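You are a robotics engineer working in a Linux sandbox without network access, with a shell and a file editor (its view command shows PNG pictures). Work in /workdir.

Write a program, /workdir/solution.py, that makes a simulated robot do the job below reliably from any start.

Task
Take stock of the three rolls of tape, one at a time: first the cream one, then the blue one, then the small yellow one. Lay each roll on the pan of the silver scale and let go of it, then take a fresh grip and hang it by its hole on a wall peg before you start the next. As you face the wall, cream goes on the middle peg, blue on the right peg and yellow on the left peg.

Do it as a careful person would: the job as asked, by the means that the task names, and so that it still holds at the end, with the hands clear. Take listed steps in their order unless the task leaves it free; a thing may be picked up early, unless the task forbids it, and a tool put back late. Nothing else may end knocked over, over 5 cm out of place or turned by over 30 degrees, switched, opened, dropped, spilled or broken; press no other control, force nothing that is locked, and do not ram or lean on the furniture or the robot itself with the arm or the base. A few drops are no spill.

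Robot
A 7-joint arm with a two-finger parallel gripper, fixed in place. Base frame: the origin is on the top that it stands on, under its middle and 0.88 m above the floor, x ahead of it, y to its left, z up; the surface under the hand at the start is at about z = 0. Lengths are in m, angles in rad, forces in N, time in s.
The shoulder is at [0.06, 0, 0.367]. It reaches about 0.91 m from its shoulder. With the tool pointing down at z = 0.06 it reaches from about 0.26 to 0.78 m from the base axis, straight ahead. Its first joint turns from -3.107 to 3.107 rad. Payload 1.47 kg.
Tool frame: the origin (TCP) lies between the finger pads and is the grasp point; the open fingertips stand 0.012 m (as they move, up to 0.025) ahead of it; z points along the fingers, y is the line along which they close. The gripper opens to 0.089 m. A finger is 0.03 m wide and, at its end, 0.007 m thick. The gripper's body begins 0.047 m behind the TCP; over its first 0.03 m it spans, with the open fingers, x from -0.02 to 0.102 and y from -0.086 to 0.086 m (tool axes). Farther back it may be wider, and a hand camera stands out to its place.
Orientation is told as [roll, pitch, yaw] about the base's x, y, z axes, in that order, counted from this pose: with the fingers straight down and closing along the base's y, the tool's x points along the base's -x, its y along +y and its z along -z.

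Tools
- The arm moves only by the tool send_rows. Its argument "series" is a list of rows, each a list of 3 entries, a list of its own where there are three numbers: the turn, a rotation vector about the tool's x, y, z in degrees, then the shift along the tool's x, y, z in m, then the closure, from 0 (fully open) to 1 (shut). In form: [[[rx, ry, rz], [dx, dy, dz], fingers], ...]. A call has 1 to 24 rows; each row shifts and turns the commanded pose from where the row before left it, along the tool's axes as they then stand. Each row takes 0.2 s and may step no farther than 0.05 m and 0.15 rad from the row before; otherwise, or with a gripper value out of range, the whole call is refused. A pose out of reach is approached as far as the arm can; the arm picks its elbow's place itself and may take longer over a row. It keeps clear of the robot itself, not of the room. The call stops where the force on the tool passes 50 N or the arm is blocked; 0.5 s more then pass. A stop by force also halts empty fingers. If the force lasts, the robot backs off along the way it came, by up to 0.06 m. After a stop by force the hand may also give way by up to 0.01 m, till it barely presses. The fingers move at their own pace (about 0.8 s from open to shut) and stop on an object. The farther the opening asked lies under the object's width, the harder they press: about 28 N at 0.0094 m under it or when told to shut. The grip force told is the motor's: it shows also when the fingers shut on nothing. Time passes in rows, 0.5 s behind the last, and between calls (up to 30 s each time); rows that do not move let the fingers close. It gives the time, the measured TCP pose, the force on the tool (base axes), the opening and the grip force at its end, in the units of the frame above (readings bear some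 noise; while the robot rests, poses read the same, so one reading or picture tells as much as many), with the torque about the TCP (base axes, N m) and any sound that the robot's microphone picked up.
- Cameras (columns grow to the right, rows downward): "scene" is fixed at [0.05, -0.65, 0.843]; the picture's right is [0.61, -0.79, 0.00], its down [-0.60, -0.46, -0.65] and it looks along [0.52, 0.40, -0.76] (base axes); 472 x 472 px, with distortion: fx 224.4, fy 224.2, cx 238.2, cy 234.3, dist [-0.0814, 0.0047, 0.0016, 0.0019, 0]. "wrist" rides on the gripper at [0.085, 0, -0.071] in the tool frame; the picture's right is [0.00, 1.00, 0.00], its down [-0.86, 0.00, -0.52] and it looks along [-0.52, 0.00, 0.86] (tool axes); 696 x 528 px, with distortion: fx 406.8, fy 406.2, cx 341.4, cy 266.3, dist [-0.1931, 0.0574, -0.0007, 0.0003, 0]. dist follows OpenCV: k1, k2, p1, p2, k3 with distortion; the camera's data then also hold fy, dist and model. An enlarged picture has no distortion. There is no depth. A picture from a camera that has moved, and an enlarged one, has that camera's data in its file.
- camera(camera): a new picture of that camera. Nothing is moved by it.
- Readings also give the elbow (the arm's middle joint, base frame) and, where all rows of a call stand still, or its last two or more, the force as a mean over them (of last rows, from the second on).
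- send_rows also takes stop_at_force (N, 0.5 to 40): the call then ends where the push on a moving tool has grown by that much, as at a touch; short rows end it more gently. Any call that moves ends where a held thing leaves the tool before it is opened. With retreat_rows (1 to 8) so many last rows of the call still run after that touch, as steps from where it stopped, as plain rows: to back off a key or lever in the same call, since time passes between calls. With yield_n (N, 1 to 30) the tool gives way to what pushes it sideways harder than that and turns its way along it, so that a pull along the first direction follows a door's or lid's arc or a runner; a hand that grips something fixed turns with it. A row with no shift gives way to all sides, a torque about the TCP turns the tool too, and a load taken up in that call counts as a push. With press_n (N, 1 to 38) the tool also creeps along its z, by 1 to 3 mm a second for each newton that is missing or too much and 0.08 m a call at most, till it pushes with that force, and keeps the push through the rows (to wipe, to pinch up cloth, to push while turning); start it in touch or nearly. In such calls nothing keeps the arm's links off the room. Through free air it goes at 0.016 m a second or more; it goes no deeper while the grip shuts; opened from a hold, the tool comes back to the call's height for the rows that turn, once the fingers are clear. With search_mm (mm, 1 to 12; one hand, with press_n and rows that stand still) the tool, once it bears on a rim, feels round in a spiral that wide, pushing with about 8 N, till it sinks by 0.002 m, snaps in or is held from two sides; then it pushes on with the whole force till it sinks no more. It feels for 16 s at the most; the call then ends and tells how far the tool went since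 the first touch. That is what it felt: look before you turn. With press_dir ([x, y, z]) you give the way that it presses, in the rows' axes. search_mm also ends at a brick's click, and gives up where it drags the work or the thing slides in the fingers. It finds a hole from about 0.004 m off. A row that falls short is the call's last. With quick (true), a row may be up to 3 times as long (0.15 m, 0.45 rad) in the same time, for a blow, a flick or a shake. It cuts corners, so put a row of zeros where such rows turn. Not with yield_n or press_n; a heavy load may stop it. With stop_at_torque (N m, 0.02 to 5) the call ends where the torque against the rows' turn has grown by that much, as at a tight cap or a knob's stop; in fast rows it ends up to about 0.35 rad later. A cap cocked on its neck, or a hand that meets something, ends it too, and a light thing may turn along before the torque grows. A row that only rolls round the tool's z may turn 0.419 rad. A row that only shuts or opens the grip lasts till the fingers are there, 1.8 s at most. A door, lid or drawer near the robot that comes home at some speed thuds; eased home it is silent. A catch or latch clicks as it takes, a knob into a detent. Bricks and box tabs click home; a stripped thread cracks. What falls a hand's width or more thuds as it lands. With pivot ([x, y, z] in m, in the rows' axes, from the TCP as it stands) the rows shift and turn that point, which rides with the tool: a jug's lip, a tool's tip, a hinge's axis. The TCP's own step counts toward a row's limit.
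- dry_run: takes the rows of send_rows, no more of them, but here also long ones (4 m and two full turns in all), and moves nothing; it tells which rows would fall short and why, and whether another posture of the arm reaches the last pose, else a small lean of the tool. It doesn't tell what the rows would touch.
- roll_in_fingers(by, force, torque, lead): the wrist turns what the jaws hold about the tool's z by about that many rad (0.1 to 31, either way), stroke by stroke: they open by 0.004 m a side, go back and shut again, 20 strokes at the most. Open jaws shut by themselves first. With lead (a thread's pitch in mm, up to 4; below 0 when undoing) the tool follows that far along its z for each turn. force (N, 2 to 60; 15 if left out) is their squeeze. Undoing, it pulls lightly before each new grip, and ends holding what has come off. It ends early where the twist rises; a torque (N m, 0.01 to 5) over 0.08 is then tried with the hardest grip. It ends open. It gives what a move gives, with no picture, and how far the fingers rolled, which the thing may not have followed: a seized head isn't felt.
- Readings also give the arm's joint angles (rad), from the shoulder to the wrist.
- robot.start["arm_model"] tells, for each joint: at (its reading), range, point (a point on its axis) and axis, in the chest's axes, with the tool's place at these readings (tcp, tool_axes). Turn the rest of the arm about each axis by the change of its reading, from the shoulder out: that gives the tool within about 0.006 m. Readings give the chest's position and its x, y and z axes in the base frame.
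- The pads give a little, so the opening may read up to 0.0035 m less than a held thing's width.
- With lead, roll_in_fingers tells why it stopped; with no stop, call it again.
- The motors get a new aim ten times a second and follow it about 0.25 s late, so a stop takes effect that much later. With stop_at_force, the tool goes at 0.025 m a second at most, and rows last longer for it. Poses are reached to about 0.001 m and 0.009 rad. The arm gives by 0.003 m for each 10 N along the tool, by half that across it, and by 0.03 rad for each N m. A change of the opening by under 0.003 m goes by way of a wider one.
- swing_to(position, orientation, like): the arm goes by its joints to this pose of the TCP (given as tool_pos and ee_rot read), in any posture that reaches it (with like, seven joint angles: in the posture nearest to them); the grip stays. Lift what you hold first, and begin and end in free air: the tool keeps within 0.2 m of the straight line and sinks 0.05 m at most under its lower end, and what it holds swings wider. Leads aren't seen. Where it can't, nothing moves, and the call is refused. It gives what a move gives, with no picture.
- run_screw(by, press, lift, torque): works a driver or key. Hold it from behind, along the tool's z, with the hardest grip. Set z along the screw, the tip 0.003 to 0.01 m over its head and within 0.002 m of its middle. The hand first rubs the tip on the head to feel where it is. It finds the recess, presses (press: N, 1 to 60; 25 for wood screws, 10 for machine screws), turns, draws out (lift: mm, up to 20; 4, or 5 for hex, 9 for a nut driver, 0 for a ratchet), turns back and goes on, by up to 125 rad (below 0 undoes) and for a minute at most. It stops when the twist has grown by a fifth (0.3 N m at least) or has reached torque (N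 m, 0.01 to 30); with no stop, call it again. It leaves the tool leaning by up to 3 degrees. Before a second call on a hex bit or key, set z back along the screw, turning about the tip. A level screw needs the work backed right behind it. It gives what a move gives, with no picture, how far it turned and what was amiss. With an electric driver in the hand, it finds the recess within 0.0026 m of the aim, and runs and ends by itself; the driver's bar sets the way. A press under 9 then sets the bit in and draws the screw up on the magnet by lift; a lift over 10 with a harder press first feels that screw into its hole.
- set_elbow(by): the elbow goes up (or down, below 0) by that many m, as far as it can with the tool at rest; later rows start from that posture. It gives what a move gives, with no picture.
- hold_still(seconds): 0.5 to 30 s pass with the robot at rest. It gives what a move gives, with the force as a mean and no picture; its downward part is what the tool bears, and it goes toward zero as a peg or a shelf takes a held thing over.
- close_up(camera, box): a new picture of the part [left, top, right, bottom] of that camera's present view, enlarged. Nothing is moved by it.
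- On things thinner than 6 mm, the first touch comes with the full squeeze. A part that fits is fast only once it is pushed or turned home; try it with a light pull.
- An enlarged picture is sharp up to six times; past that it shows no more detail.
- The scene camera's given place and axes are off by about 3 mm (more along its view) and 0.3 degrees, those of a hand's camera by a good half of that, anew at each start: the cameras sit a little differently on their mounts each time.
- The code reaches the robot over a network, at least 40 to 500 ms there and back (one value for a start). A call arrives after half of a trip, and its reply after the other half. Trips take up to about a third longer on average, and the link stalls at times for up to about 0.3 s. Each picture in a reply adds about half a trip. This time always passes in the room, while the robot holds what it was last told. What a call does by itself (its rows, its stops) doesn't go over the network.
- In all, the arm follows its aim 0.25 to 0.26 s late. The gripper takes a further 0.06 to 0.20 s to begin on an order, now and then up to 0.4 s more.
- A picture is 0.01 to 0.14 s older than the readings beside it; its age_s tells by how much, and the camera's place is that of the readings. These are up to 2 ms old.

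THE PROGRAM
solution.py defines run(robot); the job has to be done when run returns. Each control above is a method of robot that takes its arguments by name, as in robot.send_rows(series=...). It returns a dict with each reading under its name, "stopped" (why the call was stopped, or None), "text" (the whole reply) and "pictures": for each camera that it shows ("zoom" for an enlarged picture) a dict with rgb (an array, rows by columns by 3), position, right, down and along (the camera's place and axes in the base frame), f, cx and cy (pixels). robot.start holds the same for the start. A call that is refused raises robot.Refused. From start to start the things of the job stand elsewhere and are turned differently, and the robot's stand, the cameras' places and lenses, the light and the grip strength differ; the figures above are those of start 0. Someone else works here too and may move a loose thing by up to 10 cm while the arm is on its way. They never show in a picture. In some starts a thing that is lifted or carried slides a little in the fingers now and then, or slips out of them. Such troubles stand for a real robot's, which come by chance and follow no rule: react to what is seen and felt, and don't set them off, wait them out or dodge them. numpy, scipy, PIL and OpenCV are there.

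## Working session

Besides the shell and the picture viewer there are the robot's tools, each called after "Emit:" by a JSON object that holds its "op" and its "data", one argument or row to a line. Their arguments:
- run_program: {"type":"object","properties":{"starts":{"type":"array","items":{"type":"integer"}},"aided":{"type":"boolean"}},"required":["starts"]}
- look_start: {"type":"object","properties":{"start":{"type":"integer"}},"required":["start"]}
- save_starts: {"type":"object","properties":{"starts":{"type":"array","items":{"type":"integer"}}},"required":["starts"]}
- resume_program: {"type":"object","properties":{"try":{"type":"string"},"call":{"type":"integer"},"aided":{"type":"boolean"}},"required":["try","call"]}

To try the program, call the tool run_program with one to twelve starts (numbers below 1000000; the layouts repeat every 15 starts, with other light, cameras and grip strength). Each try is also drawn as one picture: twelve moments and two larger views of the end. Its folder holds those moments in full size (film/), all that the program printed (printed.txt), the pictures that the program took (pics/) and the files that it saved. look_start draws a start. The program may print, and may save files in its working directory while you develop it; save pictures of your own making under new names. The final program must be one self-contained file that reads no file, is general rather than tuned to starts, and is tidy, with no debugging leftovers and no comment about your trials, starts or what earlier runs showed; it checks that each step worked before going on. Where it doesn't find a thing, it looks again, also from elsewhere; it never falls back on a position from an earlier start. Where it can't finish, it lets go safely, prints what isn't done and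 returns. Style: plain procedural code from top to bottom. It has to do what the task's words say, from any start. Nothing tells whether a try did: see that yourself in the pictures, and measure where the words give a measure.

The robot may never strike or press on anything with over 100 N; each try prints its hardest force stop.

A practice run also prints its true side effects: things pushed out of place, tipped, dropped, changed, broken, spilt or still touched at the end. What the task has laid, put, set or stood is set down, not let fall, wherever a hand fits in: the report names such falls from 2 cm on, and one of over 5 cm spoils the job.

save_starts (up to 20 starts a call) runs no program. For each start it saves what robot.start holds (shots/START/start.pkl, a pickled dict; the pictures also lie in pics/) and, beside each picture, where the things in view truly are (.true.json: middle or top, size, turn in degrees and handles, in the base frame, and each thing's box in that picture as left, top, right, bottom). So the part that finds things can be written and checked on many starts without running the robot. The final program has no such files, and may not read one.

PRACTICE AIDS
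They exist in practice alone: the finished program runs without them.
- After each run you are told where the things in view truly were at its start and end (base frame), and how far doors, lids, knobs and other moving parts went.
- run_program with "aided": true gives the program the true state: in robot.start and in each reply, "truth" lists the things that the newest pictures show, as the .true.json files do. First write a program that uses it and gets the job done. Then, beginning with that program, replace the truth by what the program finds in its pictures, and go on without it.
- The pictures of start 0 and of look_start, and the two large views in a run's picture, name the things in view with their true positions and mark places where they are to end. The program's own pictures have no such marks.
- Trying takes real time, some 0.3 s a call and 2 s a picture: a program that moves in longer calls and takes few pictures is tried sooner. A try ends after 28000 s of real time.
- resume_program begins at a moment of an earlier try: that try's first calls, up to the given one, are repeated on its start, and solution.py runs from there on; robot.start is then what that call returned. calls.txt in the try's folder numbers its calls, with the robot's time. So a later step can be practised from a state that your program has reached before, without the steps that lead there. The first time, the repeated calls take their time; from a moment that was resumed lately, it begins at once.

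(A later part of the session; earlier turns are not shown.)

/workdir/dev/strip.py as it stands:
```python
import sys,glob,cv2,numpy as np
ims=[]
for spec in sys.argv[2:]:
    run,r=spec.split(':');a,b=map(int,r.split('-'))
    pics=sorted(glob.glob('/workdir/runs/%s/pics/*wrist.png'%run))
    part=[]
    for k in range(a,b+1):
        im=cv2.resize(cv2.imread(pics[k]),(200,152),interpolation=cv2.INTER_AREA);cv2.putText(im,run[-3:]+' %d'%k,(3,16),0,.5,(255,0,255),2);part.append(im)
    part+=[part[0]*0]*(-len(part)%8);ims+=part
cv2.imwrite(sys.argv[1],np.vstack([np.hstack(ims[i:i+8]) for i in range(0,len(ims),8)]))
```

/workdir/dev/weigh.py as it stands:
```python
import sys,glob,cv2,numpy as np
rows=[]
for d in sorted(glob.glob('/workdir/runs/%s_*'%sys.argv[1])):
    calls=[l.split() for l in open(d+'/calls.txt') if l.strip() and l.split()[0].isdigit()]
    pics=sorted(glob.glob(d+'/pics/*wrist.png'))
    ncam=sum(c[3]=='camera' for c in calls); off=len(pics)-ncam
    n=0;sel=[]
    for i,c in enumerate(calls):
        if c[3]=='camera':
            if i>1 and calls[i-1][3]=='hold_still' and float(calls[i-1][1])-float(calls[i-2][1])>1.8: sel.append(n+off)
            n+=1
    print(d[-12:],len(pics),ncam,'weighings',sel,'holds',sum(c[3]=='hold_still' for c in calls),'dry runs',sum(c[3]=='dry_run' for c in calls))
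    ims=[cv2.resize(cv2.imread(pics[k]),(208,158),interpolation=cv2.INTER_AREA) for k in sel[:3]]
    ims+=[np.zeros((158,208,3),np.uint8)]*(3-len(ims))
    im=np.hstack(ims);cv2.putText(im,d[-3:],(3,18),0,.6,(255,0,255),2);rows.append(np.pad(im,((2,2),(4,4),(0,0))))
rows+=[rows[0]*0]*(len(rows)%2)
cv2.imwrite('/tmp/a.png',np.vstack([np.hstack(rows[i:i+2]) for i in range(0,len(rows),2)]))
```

Emit:
{"op": "run_program", "data": {
  "starts": [134,135,136,137,138,139,140,141,142,143,144,145]
}}

```text
start 134: the program ran to its end; ended at 323 s after 198 calls; force stops 0; side effects: none; picture: runs/021_start134/film.png
truly, at the start (base frame, m): masking tape middle [0.475, -0.04, 0.013], turned 175.0 degrees; parts scale pan top [0.298, -0.043, 0.018], turned -90.0 degrees; middle wall peg top [0.25, -0.53, 0.443], turned 180.0 degrees; masking tape middle [0.073, -0.295, 0.013], turned 146.0 degrees; right wall peg top [0.05, -0.53, 0.443], turned 180.0 degrees; insulating tape middle [0.604, -0.017, 0.01], turned -2.0 degrees; left wall peg top [0.45, -0.53, 0.443], turned 180.0 degrees
truly, at the end (base frame, m): masking tape middle [0.249, -0.53, 0.405], turned 174.0 degrees; parts scale pan top [0.298, -0.043, 0.018], turned -90.0 degrees; middle wall peg top [0.25, -0.53, 0.443], turned 180.0 degrees; masking tape middle [0.05, -0.528, 0.406], turned -176.0 degrees; right wall peg top [0.05, -0.53, 0.443], turned 180.0 degrees; insulating tape middle [0.449, -0.516, 0.426], turned 1.0 degrees; left wall peg top [0.45, -0.53, 0.443], turned 180.0 degrees
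truly, parts that move: spray bottle trigger turns from 0 (shut) to 20 (open) degrees: -0 at the start, -0 to -0 on the way, -0 at the end; right side bench drawer slides from 0 (shut) to 465 (open) mm: 0 at the start, 0 to 0 on the way, 0 at the end; parts scale tare button slides from 0 (shut) to 2 (open) mm: -0 at the start, -0 to -0 on the way, -0 at the end

start 135: the program ran to its end; ended at 346 s after 201 calls; force stops 0; side effects: none; picture: runs/021_start135/film.png
truly, at the start (base frame, m): masking tape middle [0.188, -0.259, 0.013], turned 6.0 degrees; parts scale pan top [0.16, -0.443, 0.018], turned 0.0 degrees; middle wall peg top [0.53, -0.45, 0.443], turned -90.0 degrees; masking tape middle [0.128, -0.744, 0.013], turned -142.0 degrees; right wall peg top [0.53, -0.65, 0.443], turned -90.0 degrees; insulating tape middle [0.019, -0.202, 0.01], turned 47.0 degrees; left wall peg top [0.53, -0.25, 0.443], turned -90.0 degrees
truly, at the end (base frame, m): masking tape middle [0.514, -0.45, 0.406], turned -83.0 degrees; parts scale pan top [0.16, -0.443, 0.018], turned 0.0 degrees; middle wall peg top [0.53, -0.45, 0.443], turned -90.0 degrees; masking tape middle [0.514, -0.65, 0.406], turned -89.0 degrees; right wall peg top [0.53, -0.65, 0.443], turned -90.0 degrees; insulating tape middle [0.529, -0.25, 0.426], turned -88.0 degrees; left wall peg top [0.53, -0.25, 0.443], turned -90.0 degrees
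truly, parts that move: spray bottle trigger turns from 0 (shut) to 20 (open) degrees: -0 at the start, -0 to -0 on the way, -0 at the end; parts scale tare button slides from 0 (shut) to 2 (open) mm: -0 at the start, -0 to -0 on the way, -0 at the end

start 136: the program ran to its end; ended at 323 s after 217 calls; force stops 0; side effects: none; picture: runs/021_start136/film.png
truly, at the start (base frame, m): masking tape middle [0.216, 0.076, 0.013], turned 136.0 degrees; parts scale pan top [0.453, 0.16, 0.018], turned 90.0 degrees; middle wall peg top [0.45, 0.53, 0.443], turned 0.0 degrees; masking tape middle [0.697, 0.171, 0.013], turned 162.0 degrees; right wall peg top [0.65, 0.53, 0.443], turned 0.0 degrees; insulating tape middle [0.189, 0.206, 0.01], turned -98.0 degrees; left wall peg top [0.25, 0.53, 0.443], turned 0.0 degrees
truly, at the end (base frame, m): masking tape middle [0.449, 0.527, 0.405], turned -173.0 degrees; parts scale pan top [0.453, 0.16, 0.018], turned 90.0 degrees; middle wall peg top [0.45, 0.53, 0.443], turned 0.0 degrees; masking tape middle [0.65, 0.514, 0.406], turned 3.0 degrees; right wall peg top [0.65, 0.53, 0.443], turned 0.0 degrees; insulating tape middle [0.25, 0.524, 0.427], turned -179.0 degrees; left wall peg top [0.25, 0.53, 0.443], turned 0.0 degrees; red reject bin middle [0.371, 0.415, 0.05], turned 0.0 degrees
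truly, parts that move: right side bench drawer slides from 0 (shut) to 465 (open) mm: 0 at the start, 0 to 0 on the way, 0 at the end; parts scale tare button slides from 0 (shut) to 2 (open) mm: -0 at the start, -0 to -0 on the way, -0 at the end

start 137: the program ran to its end; ended at 291 s after 199 calls; force stops 0; side effects: none; picture: runs/021_start137/film.png
truly, at the start (base frame, m): masking tape middle [0.448, -0.23, 0.013], turned 171.0 degrees; parts scale pan top [0.248, -0.213, 0.018], turned -90.0 degrees; middle wall peg top [0.2, -0.53, 0.443], turned -180.0 degrees; masking tape middle [0.104, -0.443, 0.013], turned 36.0 degrees; right wall peg top [0.0, -0.53, 0.443], turned -180.0 degrees; insulating tape middle [0.6, -0.217, 0.01], turned 53.0 degrees; left wall peg top [0.4, -0.53, 0.443], turned -180.0 degrees
truly, at the end (base frame, m): masking tape middle [0.199, -0.527, 0.406], turned -18.0 degrees; parts scale pan top [0.248, -0.213, 0.018], turned -90.0 degrees; middle wall peg top [0.2, -0.53, 0.443], turned -180.0 degrees; masking tape middle [0.0, -0.528, 0.405], turned 168.0 degrees; right wall peg top [0.0, -0.53, 0.443], turned -180.0 degrees; insulating tape middle [0.4, -0.516, 0.426], turned 54.0 degrees; left wall peg top [0.4, -0.53, 0.443], turned -180.0 degrees
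truly, parts that move: right side bench drawer slides from 0 (shut) to 465 (open) mm: 0 at the start, 0 to 0 on the way, 0 at the end; parts scale tare button slides from 0 (shut) to 2 (open) mm: -0 at the start, -0 to -0 on the way, -0 at the end

start 138: the program ran to its end; ended at 355 s after 220 calls; force stops 0; side effects: none; picture: runs/021_start138/film.png
truly, at the start (base frame, m): masking tape middle [0.516, -0.081, 0.013], turned -155.0 degrees; parts scale pan top [0.298, -0.086, 0.018], turned -90.0 degrees; middle wall peg top [0.25, -0.53, 0.443], turned 180.0 degrees; masking tape middle [0.057, -0.26, 0.013], turned -95.0 degrees; right wall peg top [0.05, -0.53, 0.443], turned 180.0 degrees; insulating tape middle [0.57, 0.049, 0.01], turned 170.0 degrees; left wall peg top [0.45, -0.53, 0.443], turned 180.0 degrees
truly, at the end (base frame, m): masking tape middle [0.25, -0.515, 0.406], turned -12.0 degrees; parts scale pan top [0.298, -0.086, 0.018], turned -90.0 degrees; middle wall peg top [0.25, -0.53, 0.443], turned 180.0 degrees; masking tape middle [0.05, -0.529, 0.405], turned -10.0 degrees; right wall peg top [0.05, -0.53, 0.443], turned 180.0 degrees; insulating tape middle [0.45, -0.529, 0.426], turned -11.0 degrees; left wall peg top [0.45, -0.53, 0.443], turned 180.0 degrees
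truly, parts that move: right side bench drawer slides from 0 (shut) to 465 (open) mm: 0 at the start, 0 to 0 on the way, 0 at the end; parts scale tare button slides from 0 (shut) to 2 (open) mm: -0 at the start, -0 to -0 on the way, -0 at the end

start 139: the program ran to its end; ended at 286 s after 198 calls; force stops 0; side effects: none; picture: runs/021_start139/film.png
truly, at the start (base frame, m): masking tape middle [0.415, 0.132, 0.013], turned -45.0 degrees; parts scale pan top [0.272, 0.046, 0.018], turned -45.0 degrees; middle wall peg top [0.552, -0.198, 0.443], turned -135.0 degrees; masking tape middle [0.144, -0.205, 0.013], turned 3.0 degrees; right wall peg top [0.41, -0.339, 0.443], turned -135.0 degrees; insulating tape middle [0.345, 0.31, 0.01], turned 140.0 degrees; left wall peg top [0.693, -0.056, 0.443], turned -135.0 degrees
truly, at the end (base frame, m): masking tape middle [0.55, -0.197, 0.405], turned -135.0 degrees; parts scale pan top [0.272, 0.046, 0.018], turned -45.0 degrees; middle wall peg top [0.552, -0.198, 0.443], turned -135.0 degrees; masking tape middle [0.41, -0.339, 0.406], turned 33.0 degrees; right wall peg top [0.41, -0.339, 0.443], turned -135.0 degrees; insulating tape middle [0.684, -0.047, 0.427], turned -133.0 degrees; left wall peg top [0.693, -0.056, 0.443], turned -135.0 degrees
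truly, parts that move: parts scale tare button slides from 0 (shut) to 2 (open) mm: -0 at the start, -0 to -0 on the way, -0 at the end

start 140: the program ran to its end; ended at 289 s after 196 calls; force stops 0; side effects: none; picture: runs/021_start140/film.png
truly, at the start (base frame, m): masking tape middle [0.379, 0.2, 0.013], turned 90.0 degrees; parts scale pan top [0.541, 0.16, 0.018], turned 90.0 degrees; middle wall peg top [0.45, 0.53, 0.443], turned 0.0 degrees; masking tape middle [0.686, 0.36, 0.013], turned 161.0 degrees; right wall peg top [0.65, 0.53, 0.443], turned 0.0 degrees; insulating tape middle [0.231, 0.248, 0.01], turned 86.0 degrees; left wall peg top [0.25, 0.53, 0.443], turned 0.0 degrees; lid middle [-0.07, 0.415, 0.164], turned 0.0 degrees
truly, at the end (base frame, m): masking tape middle [0.45, 0.518, 0.406], turned 172.0 degrees; parts scale pan top [0.541, 0.16, 0.018], turned 90.0 degrees; middle wall peg top [0.45, 0.53, 0.443], turned 0.0 degrees; masking tape middle [0.65, 0.519, 0.406], turned 1.0 degrees; right wall peg top [0.65, 0.53, 0.443], turned 0.0 degrees; insulating tape middle [0.249, 0.517, 0.426], turned -179.0 degrees; left wall peg top [0.25, 0.53, 0.443], turned 0.0 degrees; red reject bin middle [0.459, 0.415, 0.05], turned 0.0 degrees; green pass bin middle [0.259, 0.415, 0.05], turned 0.0 degrees
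truly, parts that move: spray bottle trigger turns from 0 (shut) to 20 (open) degrees: -0 at the start, -0 to -0 on the way, -0 at the end; right side bench drawer slides from 0 (shut) to 465 (open) mm: 0 at the start, 0 to 0 on the way, 0 at the end; parts scale tare button slides from 0 (shut) to 2 (open) mm: -0 at the start, -0 to -0 on the way, -0 at the end

start 141: the program ran to its end; ended at 354 s after 199 calls; force stops 0; side effects: none; picture: runs/021_start141/film.png
truly, at the start (base frame, m): masking tape middle [0.391, -0.2, 0.013], turned -90.0 degrees; parts scale pan top [0.229, -0.16, 0.018], turned -90.0 degrees; middle wall peg top [0.25, -0.53, 0.443], turned 180.0 degrees; masking tape middle [0.028, -0.363, 0.013], turned -75.0 degrees; right wall peg top [0.05, -0.53, 0.443], turned 180.0 degrees; insulating tape middle [0.618, -0.217, 0.01], turned -79.0 degrees; left wall peg top [0.45, -0.53, 0.443], turned 180.0 degrees
truly, at the end (base frame, m): masking tape middle [0.25, -0.516, 0.406], turned 177.0 degrees; parts scale pan top [0.229, -0.16, 0.018], turned -90.0 degrees; middle wall peg top [0.25, -0.53, 0.443], turned 180.0 degrees; masking tape middle [0.05, -0.528, 0.405], turned 169.0 degrees; right wall peg top [0.05, -0.53, 0.443], turned 180.0 degrees; insulating tape middle [0.45, -0.514, 0.427], turned 179.0 degrees; left wall peg top [0.45, -0.53, 0.443], turned 180.0 degrees; red reject bin middle [0.311, -0.415, 0.05], turned 180.0 degrees
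truly, parts that move: right side bench drawer slides from 0 (shut) to 465 (open) mm: 0 at the start, 0 to 0 on the way, 0 at the end; parts scale tare button slides from 0 (shut) to 2 (open) mm: -0 at the start, -0 to -0 on the way, -0 at the end

start 142: the program ran to its end; ended at 314 s after 200 calls; force stops 0; side effects: none; picture: runs/021_start142/film.png
truly, at the start (base frame, m): masking tape middle [0.46, -0.143, 0.013], turned -90.0 degrees; parts scale pan top [0.298, -0.103, 0.018], turned -90.0 degrees; middle wall peg top [0.25, -0.53, 0.443], turned 180.0 degrees; masking tape middle [0.042, -0.328, 0.013], turned 2.0 degrees; right wall peg top [0.05, -0.53, 0.443], turned 180.0 degrees; insulating tape middle [0.507, -0.018, 0.01], turned -152.0 degrees; left wall peg top [0.45, -0.53, 0.443], turned 180.0 degrees
truly, at the end (base frame, m): masking tape middle [0.249, -0.514, 0.405], turned 180.0 degrees; parts scale pan top [0.298, -0.103, 0.018], turned -90.0 degrees; middle wall peg top [0.25, -0.53, 0.443], turned 180.0 degrees; masking tape middle [0.05, -0.529, 0.406], turned -12.0 degrees; right wall peg top [0.05, -0.53, 0.443], turned 180.0 degrees; insulating tape middle [0.45, -0.527, 0.426], turned 180.0 degrees; left wall peg top [0.45, -0.53, 0.443], turned 180.0 degrees
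truly, parts that move: right side bench drawer slides from 0 (shut) to 465 (open) mm: 0 at the start, 0 to 0 on the way, 0 at the end; parts scale tare button slides from 0 (shut) to 2 (open) mm: -0 at the start, -0 to -0 on the way, -0 at the end

start 143: the program ran to its end; ended at 314 s after 205 calls; force stops 0; side effects: none; picture: runs/021_start143/film.png
truly, at the start (base frame, m): masking tape middle [0.531, 0.065, 0.013], turned 2.0 degrees; parts scale pan top [0.298, -0.016, 0.018], turned -90.0 degrees; middle wall peg top [0.25, -0.48, 0.443], turned 180.0 degrees; masking tape middle [0.221, -0.272, 0.013], turned 176.0 degrees; right wall peg top [0.05, -0.48, 0.443], turned 180.0 degrees; insulating tape middle [0.657, 0.018, 0.01], turned 98.0 degrees; left wall peg top [0.45, -0.48, 0.443], turned 180.0 degrees
truly, at the end (base frame, m): masking tape middle [0.25, -0.466, 0.406], turned 168.0 degrees; parts scale pan top [0.298, -0.016, 0.018], turned -90.0 degrees; middle wall peg top [0.25, -0.48, 0.443], turned 180.0 degrees; masking tape middle [0.05, -0.48, 0.405], turned -166.0 degrees; right wall peg top [0.05, -0.48, 0.443], turned 180.0 degrees; insulating tape middle [0.449, -0.48, 0.426], turned 8.0 degrees; left wall peg top [0.45, -0.48, 0.443], turned 180.0 degrees; red reject bin middle [0.38, -0.271, 0.05], turned 180.0 degrees
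truly, parts that move: right side bench drawer slides from 0 (shut) to 465 (open) mm: 0 at the start, 0 to 0 on the way, 0 at the end; parts scale tare button slides from 0 (shut) to 2 (open) mm: -0 at the start, -0 to -0 on the way, -0 at the end

start 144: the program ran to its end; ended at 379 s after 222 calls; force stops 0; side effects: none; picture: runs/021_start144/film.png
truly, at the start (base frame, m): masking tape middle [0.468, -0.034, 0.013], turned 95.0 degrees; parts scale pan top [0.298, -0.114, 0.018], turned -90.0 degrees; middle wall peg top [0.25, -0.53, 0.443], turned 180.0 degrees; masking tape middle [0.133, -0.349, 0.013], turned -122.0 degrees; right wall peg top [0.05, -0.53, 0.443], turned 180.0 degrees; insulating tape middle [0.59, -0.084, 0.01], turned -107.0 degrees; left wall peg top [0.45, -0.53, 0.443], turned 180.0 degrees
truly, at the end (base frame, m): masking tape middle [0.25, -0.529, 0.406], turned -12.0 degrees; parts scale pan top [0.298, -0.114, 0.018], turned -90.0 degrees; middle wall peg top [0.25, -0.53, 0.443], turned 180.0 degrees; masking tape middle [0.05, -0.516, 0.406], turned -177.0 degrees; right wall peg top [0.05, -0.53, 0.443], turned 180.0 degrees; insulating tape middle [0.45, -0.529, 0.426], turned -179.0 degrees; left wall peg top [0.45, -0.53, 0.443], turned 180.0 degrees
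truly, parts that move: right side bench drawer slides from 0 (shut) to 465 (open) mm: 0 at the start, 0 to 0 on the way, 0 at the end; parts scale tare button slides from 0 (shut) to 2 (open) mm: -0 at the start, -0 to -0 on the way, -0 at the end

start 145: the program ran to its end; ended at 280 s after 196 calls; force stops 0; side effects: none; picture: runs/021_start145/film.png
truly, at the start (base frame, m): masking tape middle [0.342, -0.108, 0.013], turned -57.0 degrees; parts scale pan top [0.46, -0.233, 0.018], turned 45.0 degrees; middle wall peg top [0.693, 0.056, 0.443], turned -45.0 degrees; masking tape middle [0.568, -0.46, 0.013], turned 8.0 degrees; right wall peg top [0.834, -0.085, 0.443], turned -45.0 degrees; insulating tape middle [0.183, -0.18, 0.01], turned -84.0 degrees; left wall peg top [0.552, 0.198, 0.443], turned -45.0 degrees
truly, at the end (base frame, m): masking tape middle [0.682, 0.046, 0.405], turned -43.0 degrees; parts scale pan top [0.46, -0.233, 0.018], turned 45.0 degrees; middle wall peg top [0.693, 0.056, 0.443], turned -45.0 degrees; masking tape middle [0.824, -0.096, 0.406], turned -48.0 degrees; right wall peg top [0.834, -0.085, 0.443], turned -45.0 degrees; insulating tape middle [0.55, 0.197, 0.426], turned 139.0 degrees; left wall peg top [0.552, 0.198, 0.443], turned -45.0 degrees
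truly, parts that move: parts scale tare button slides from 0 (shut) to 2 (open) mm: -0 at the start, -0 to -0 on the way, -0 at the end
```

```bash
cd /workdir; cat runs/021_*/printed.txt | wc -c; cmp solution.py runs/021_start145/solution.py && echo same; python3 dev/weigh.py 021
```

```text
0
same
021_start134 45 44 weighings [15, 25, 37] holds 3 dry runs 12
021_start135 45 44 weighings [15, 27, 37] holds 3 dry runs 12
021_start136 49 48 weighings [18, 30, 40] holds 3 dry runs 14
021_start137 43 42 weighings [15, 25, 35] holds 3 dry runs 12
021_start138 47 46 weighings [19, 29, 39] holds 3 dry runs 13
021_start139 43 42 weighings [15, 25, 35] holds 3 dry runs 12
021_start140 43 42 weighings [15, 25, 35] holds 3 dry runs 12
021_start141 43 42 weighings [15, 25, 35] holds 3 dry runs 12
021_start142 43 42 weighings [15, 25, 35] holds 3 dry runs 12
021_start143 43 42 weighings [15, 25, 35] holds 3 dry runs 12
021_start144 47 46 weighings [15, 25, 39] holds 3 dry runs 13
021_start145 45 44 weighings [15, 27, 37] holds 3 dry runs 12
```

View /tmp/a.png

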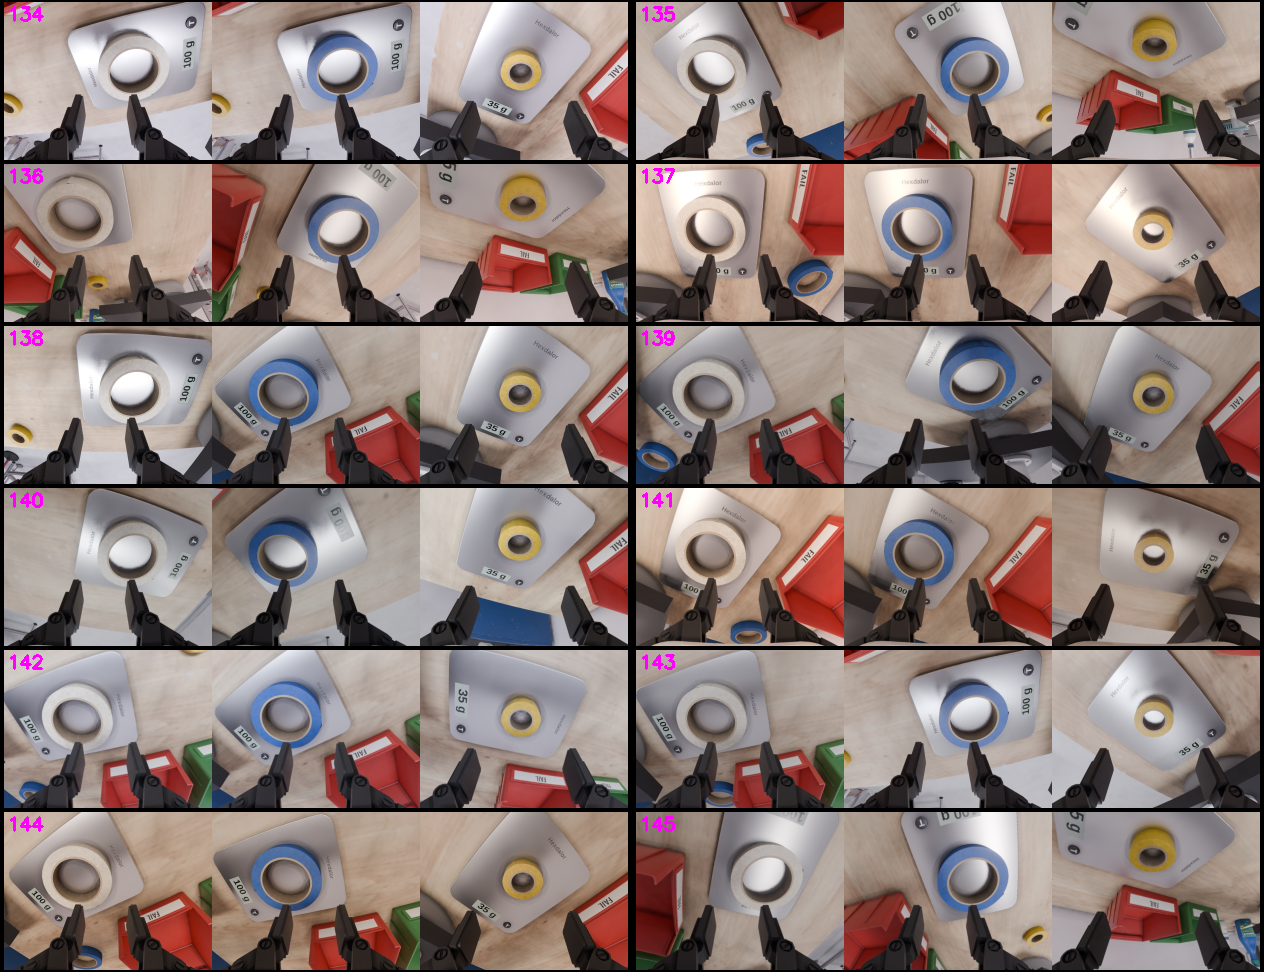

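```bash
cd /workdir; python3 dev/strip.py /tmp/a.png 021_start136:10-25 021_start138:11-18 021_start144:31-38; python3 - <<'E'
import cv2,glob,numpy as np
ims=[]
for d in sorted(glob.glob('/workdir/runs/021_*')):
    im=cv2.resize(cv2.imread(d+'/film.png')[600:1000,120:520],(330,330),interpolation=cv2.INTER_AREA);cv2.putText(im,d[-3:],(3,20),0,.7,(255,0,255),2);ims.append(im)
cv2.imwrite('/tmp/b.png',np.vstack([np.hstack(ims[i:i+4]) for i in (0,4,8)]))
for run,a,b in (('021_start138',13,15),('021_start144',33,35),('021_start136',14,18)):
    calls=[l.split() for l in open('runs/%s/calls.txt'%run) if l.strip() and l.split()[0].isdigit()]
    n=0;out=[];last=0
    for c in calls:
        t=float(c[1])
        if c[3]=='camera':
            n+=1
            if a<=n<=b: out.append('[pic %d]'%n)
        elif a<=n<b: out.append('%s(%.1f)'%(c[3][:5],t-last))
        last=t
    print(run,' '.join(out))
E
```

```text
021_start138 [pic 13] send_(2.7) swing(2.3) swing(1.8) dry_r(0.2) [pic 14] send_(1.2) send_(3.5) send_(1.8) [pic 15]
021_start144 [pic 33] send_(2.5) swing(1.9) dry_r(0.3) [pic 34] send_(1.3) send_(3.6) send_(1.5) [pic 35]
021_start136 [pic 14] send_(1.8) swing(1.9) swing(1.5) dry_r(0.1) [pic 15] send_(1.0) send_(3.4) send_(1.3) [pic 16] send_(2.3) swing(1.7) swing(2.1) dry_r(0.1) [pic 17] send_(1.1) send_(3.4) send_(2.5) send_(1.4) send_(1.9) hold_(2.7) [pic 18]
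```

View /tmp/a.png

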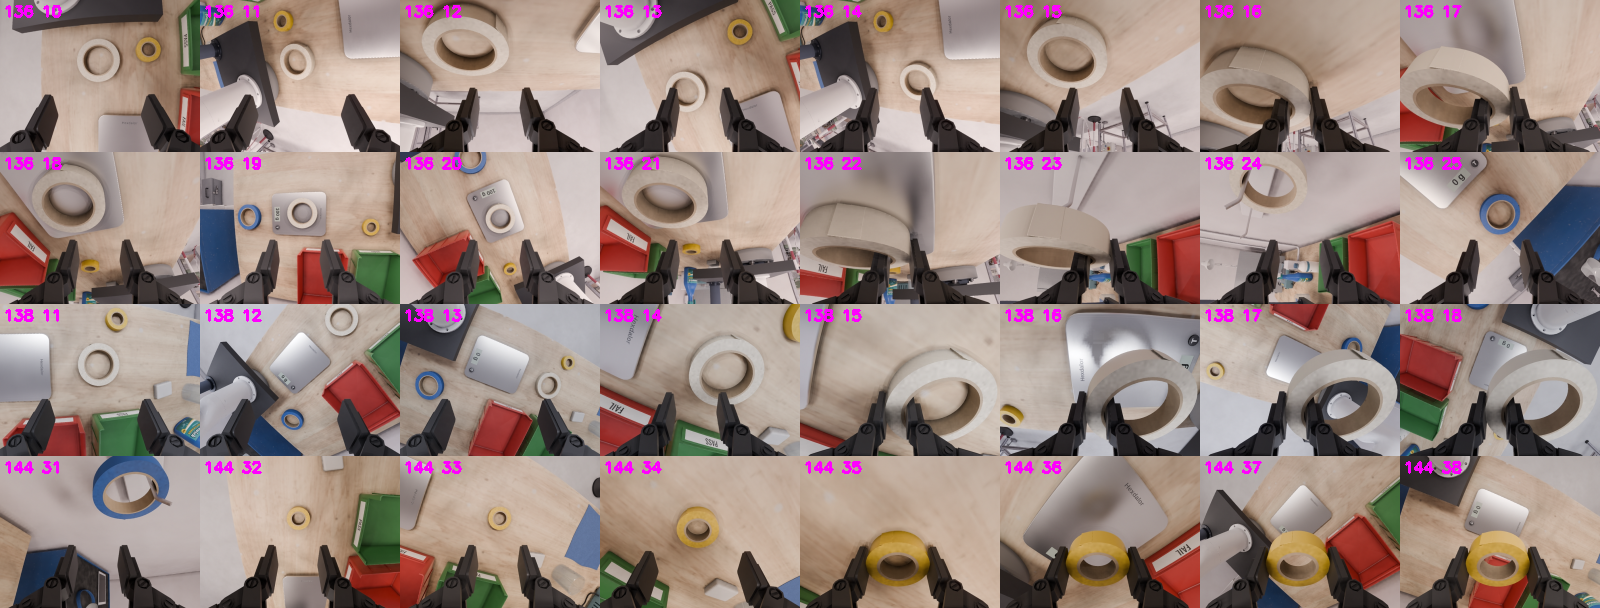

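View /tmp/b.png

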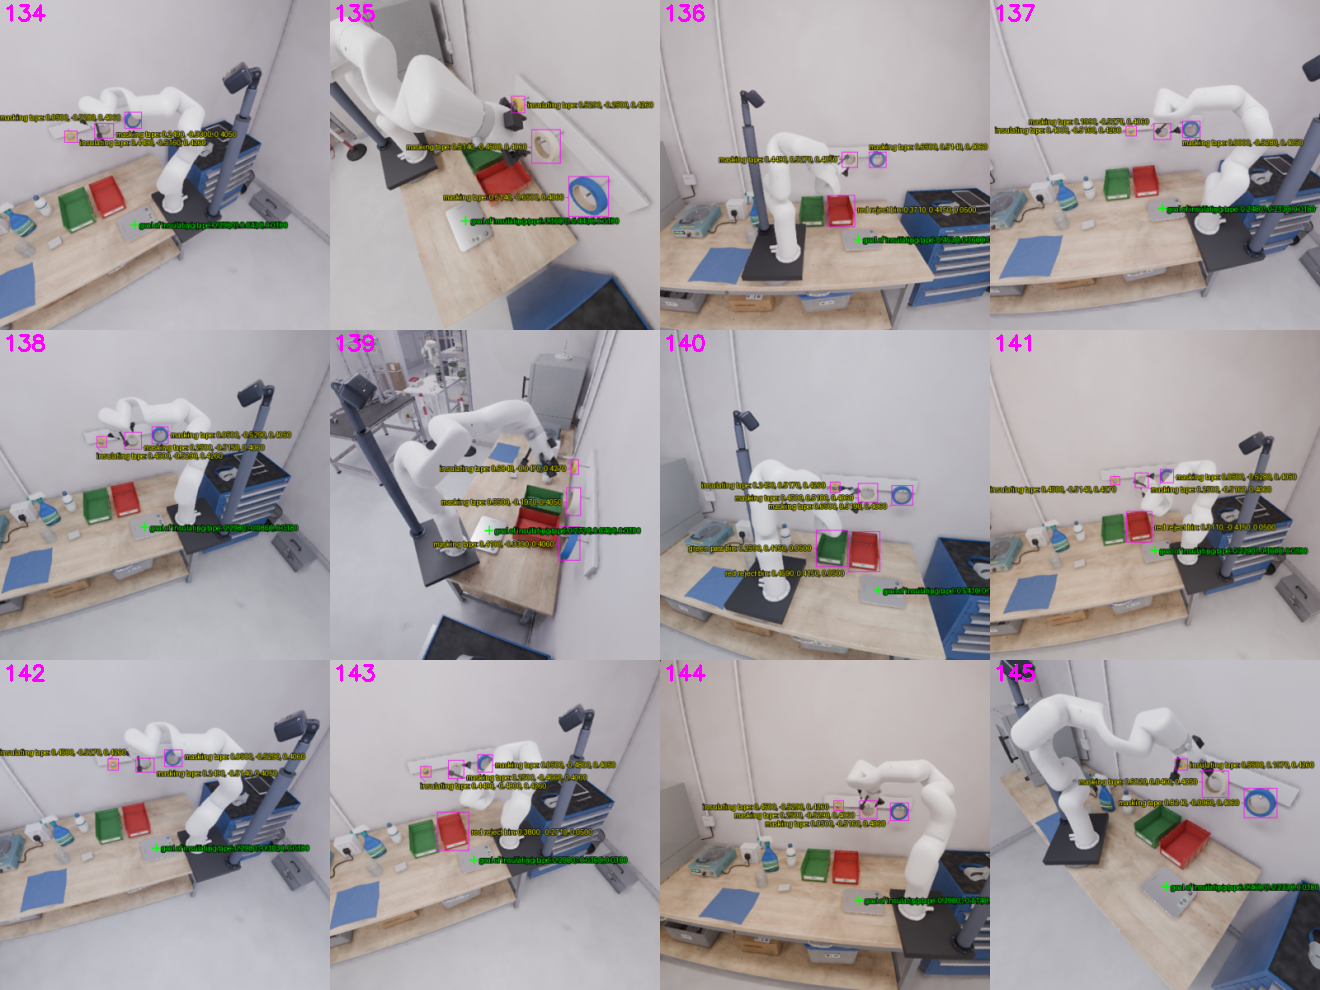

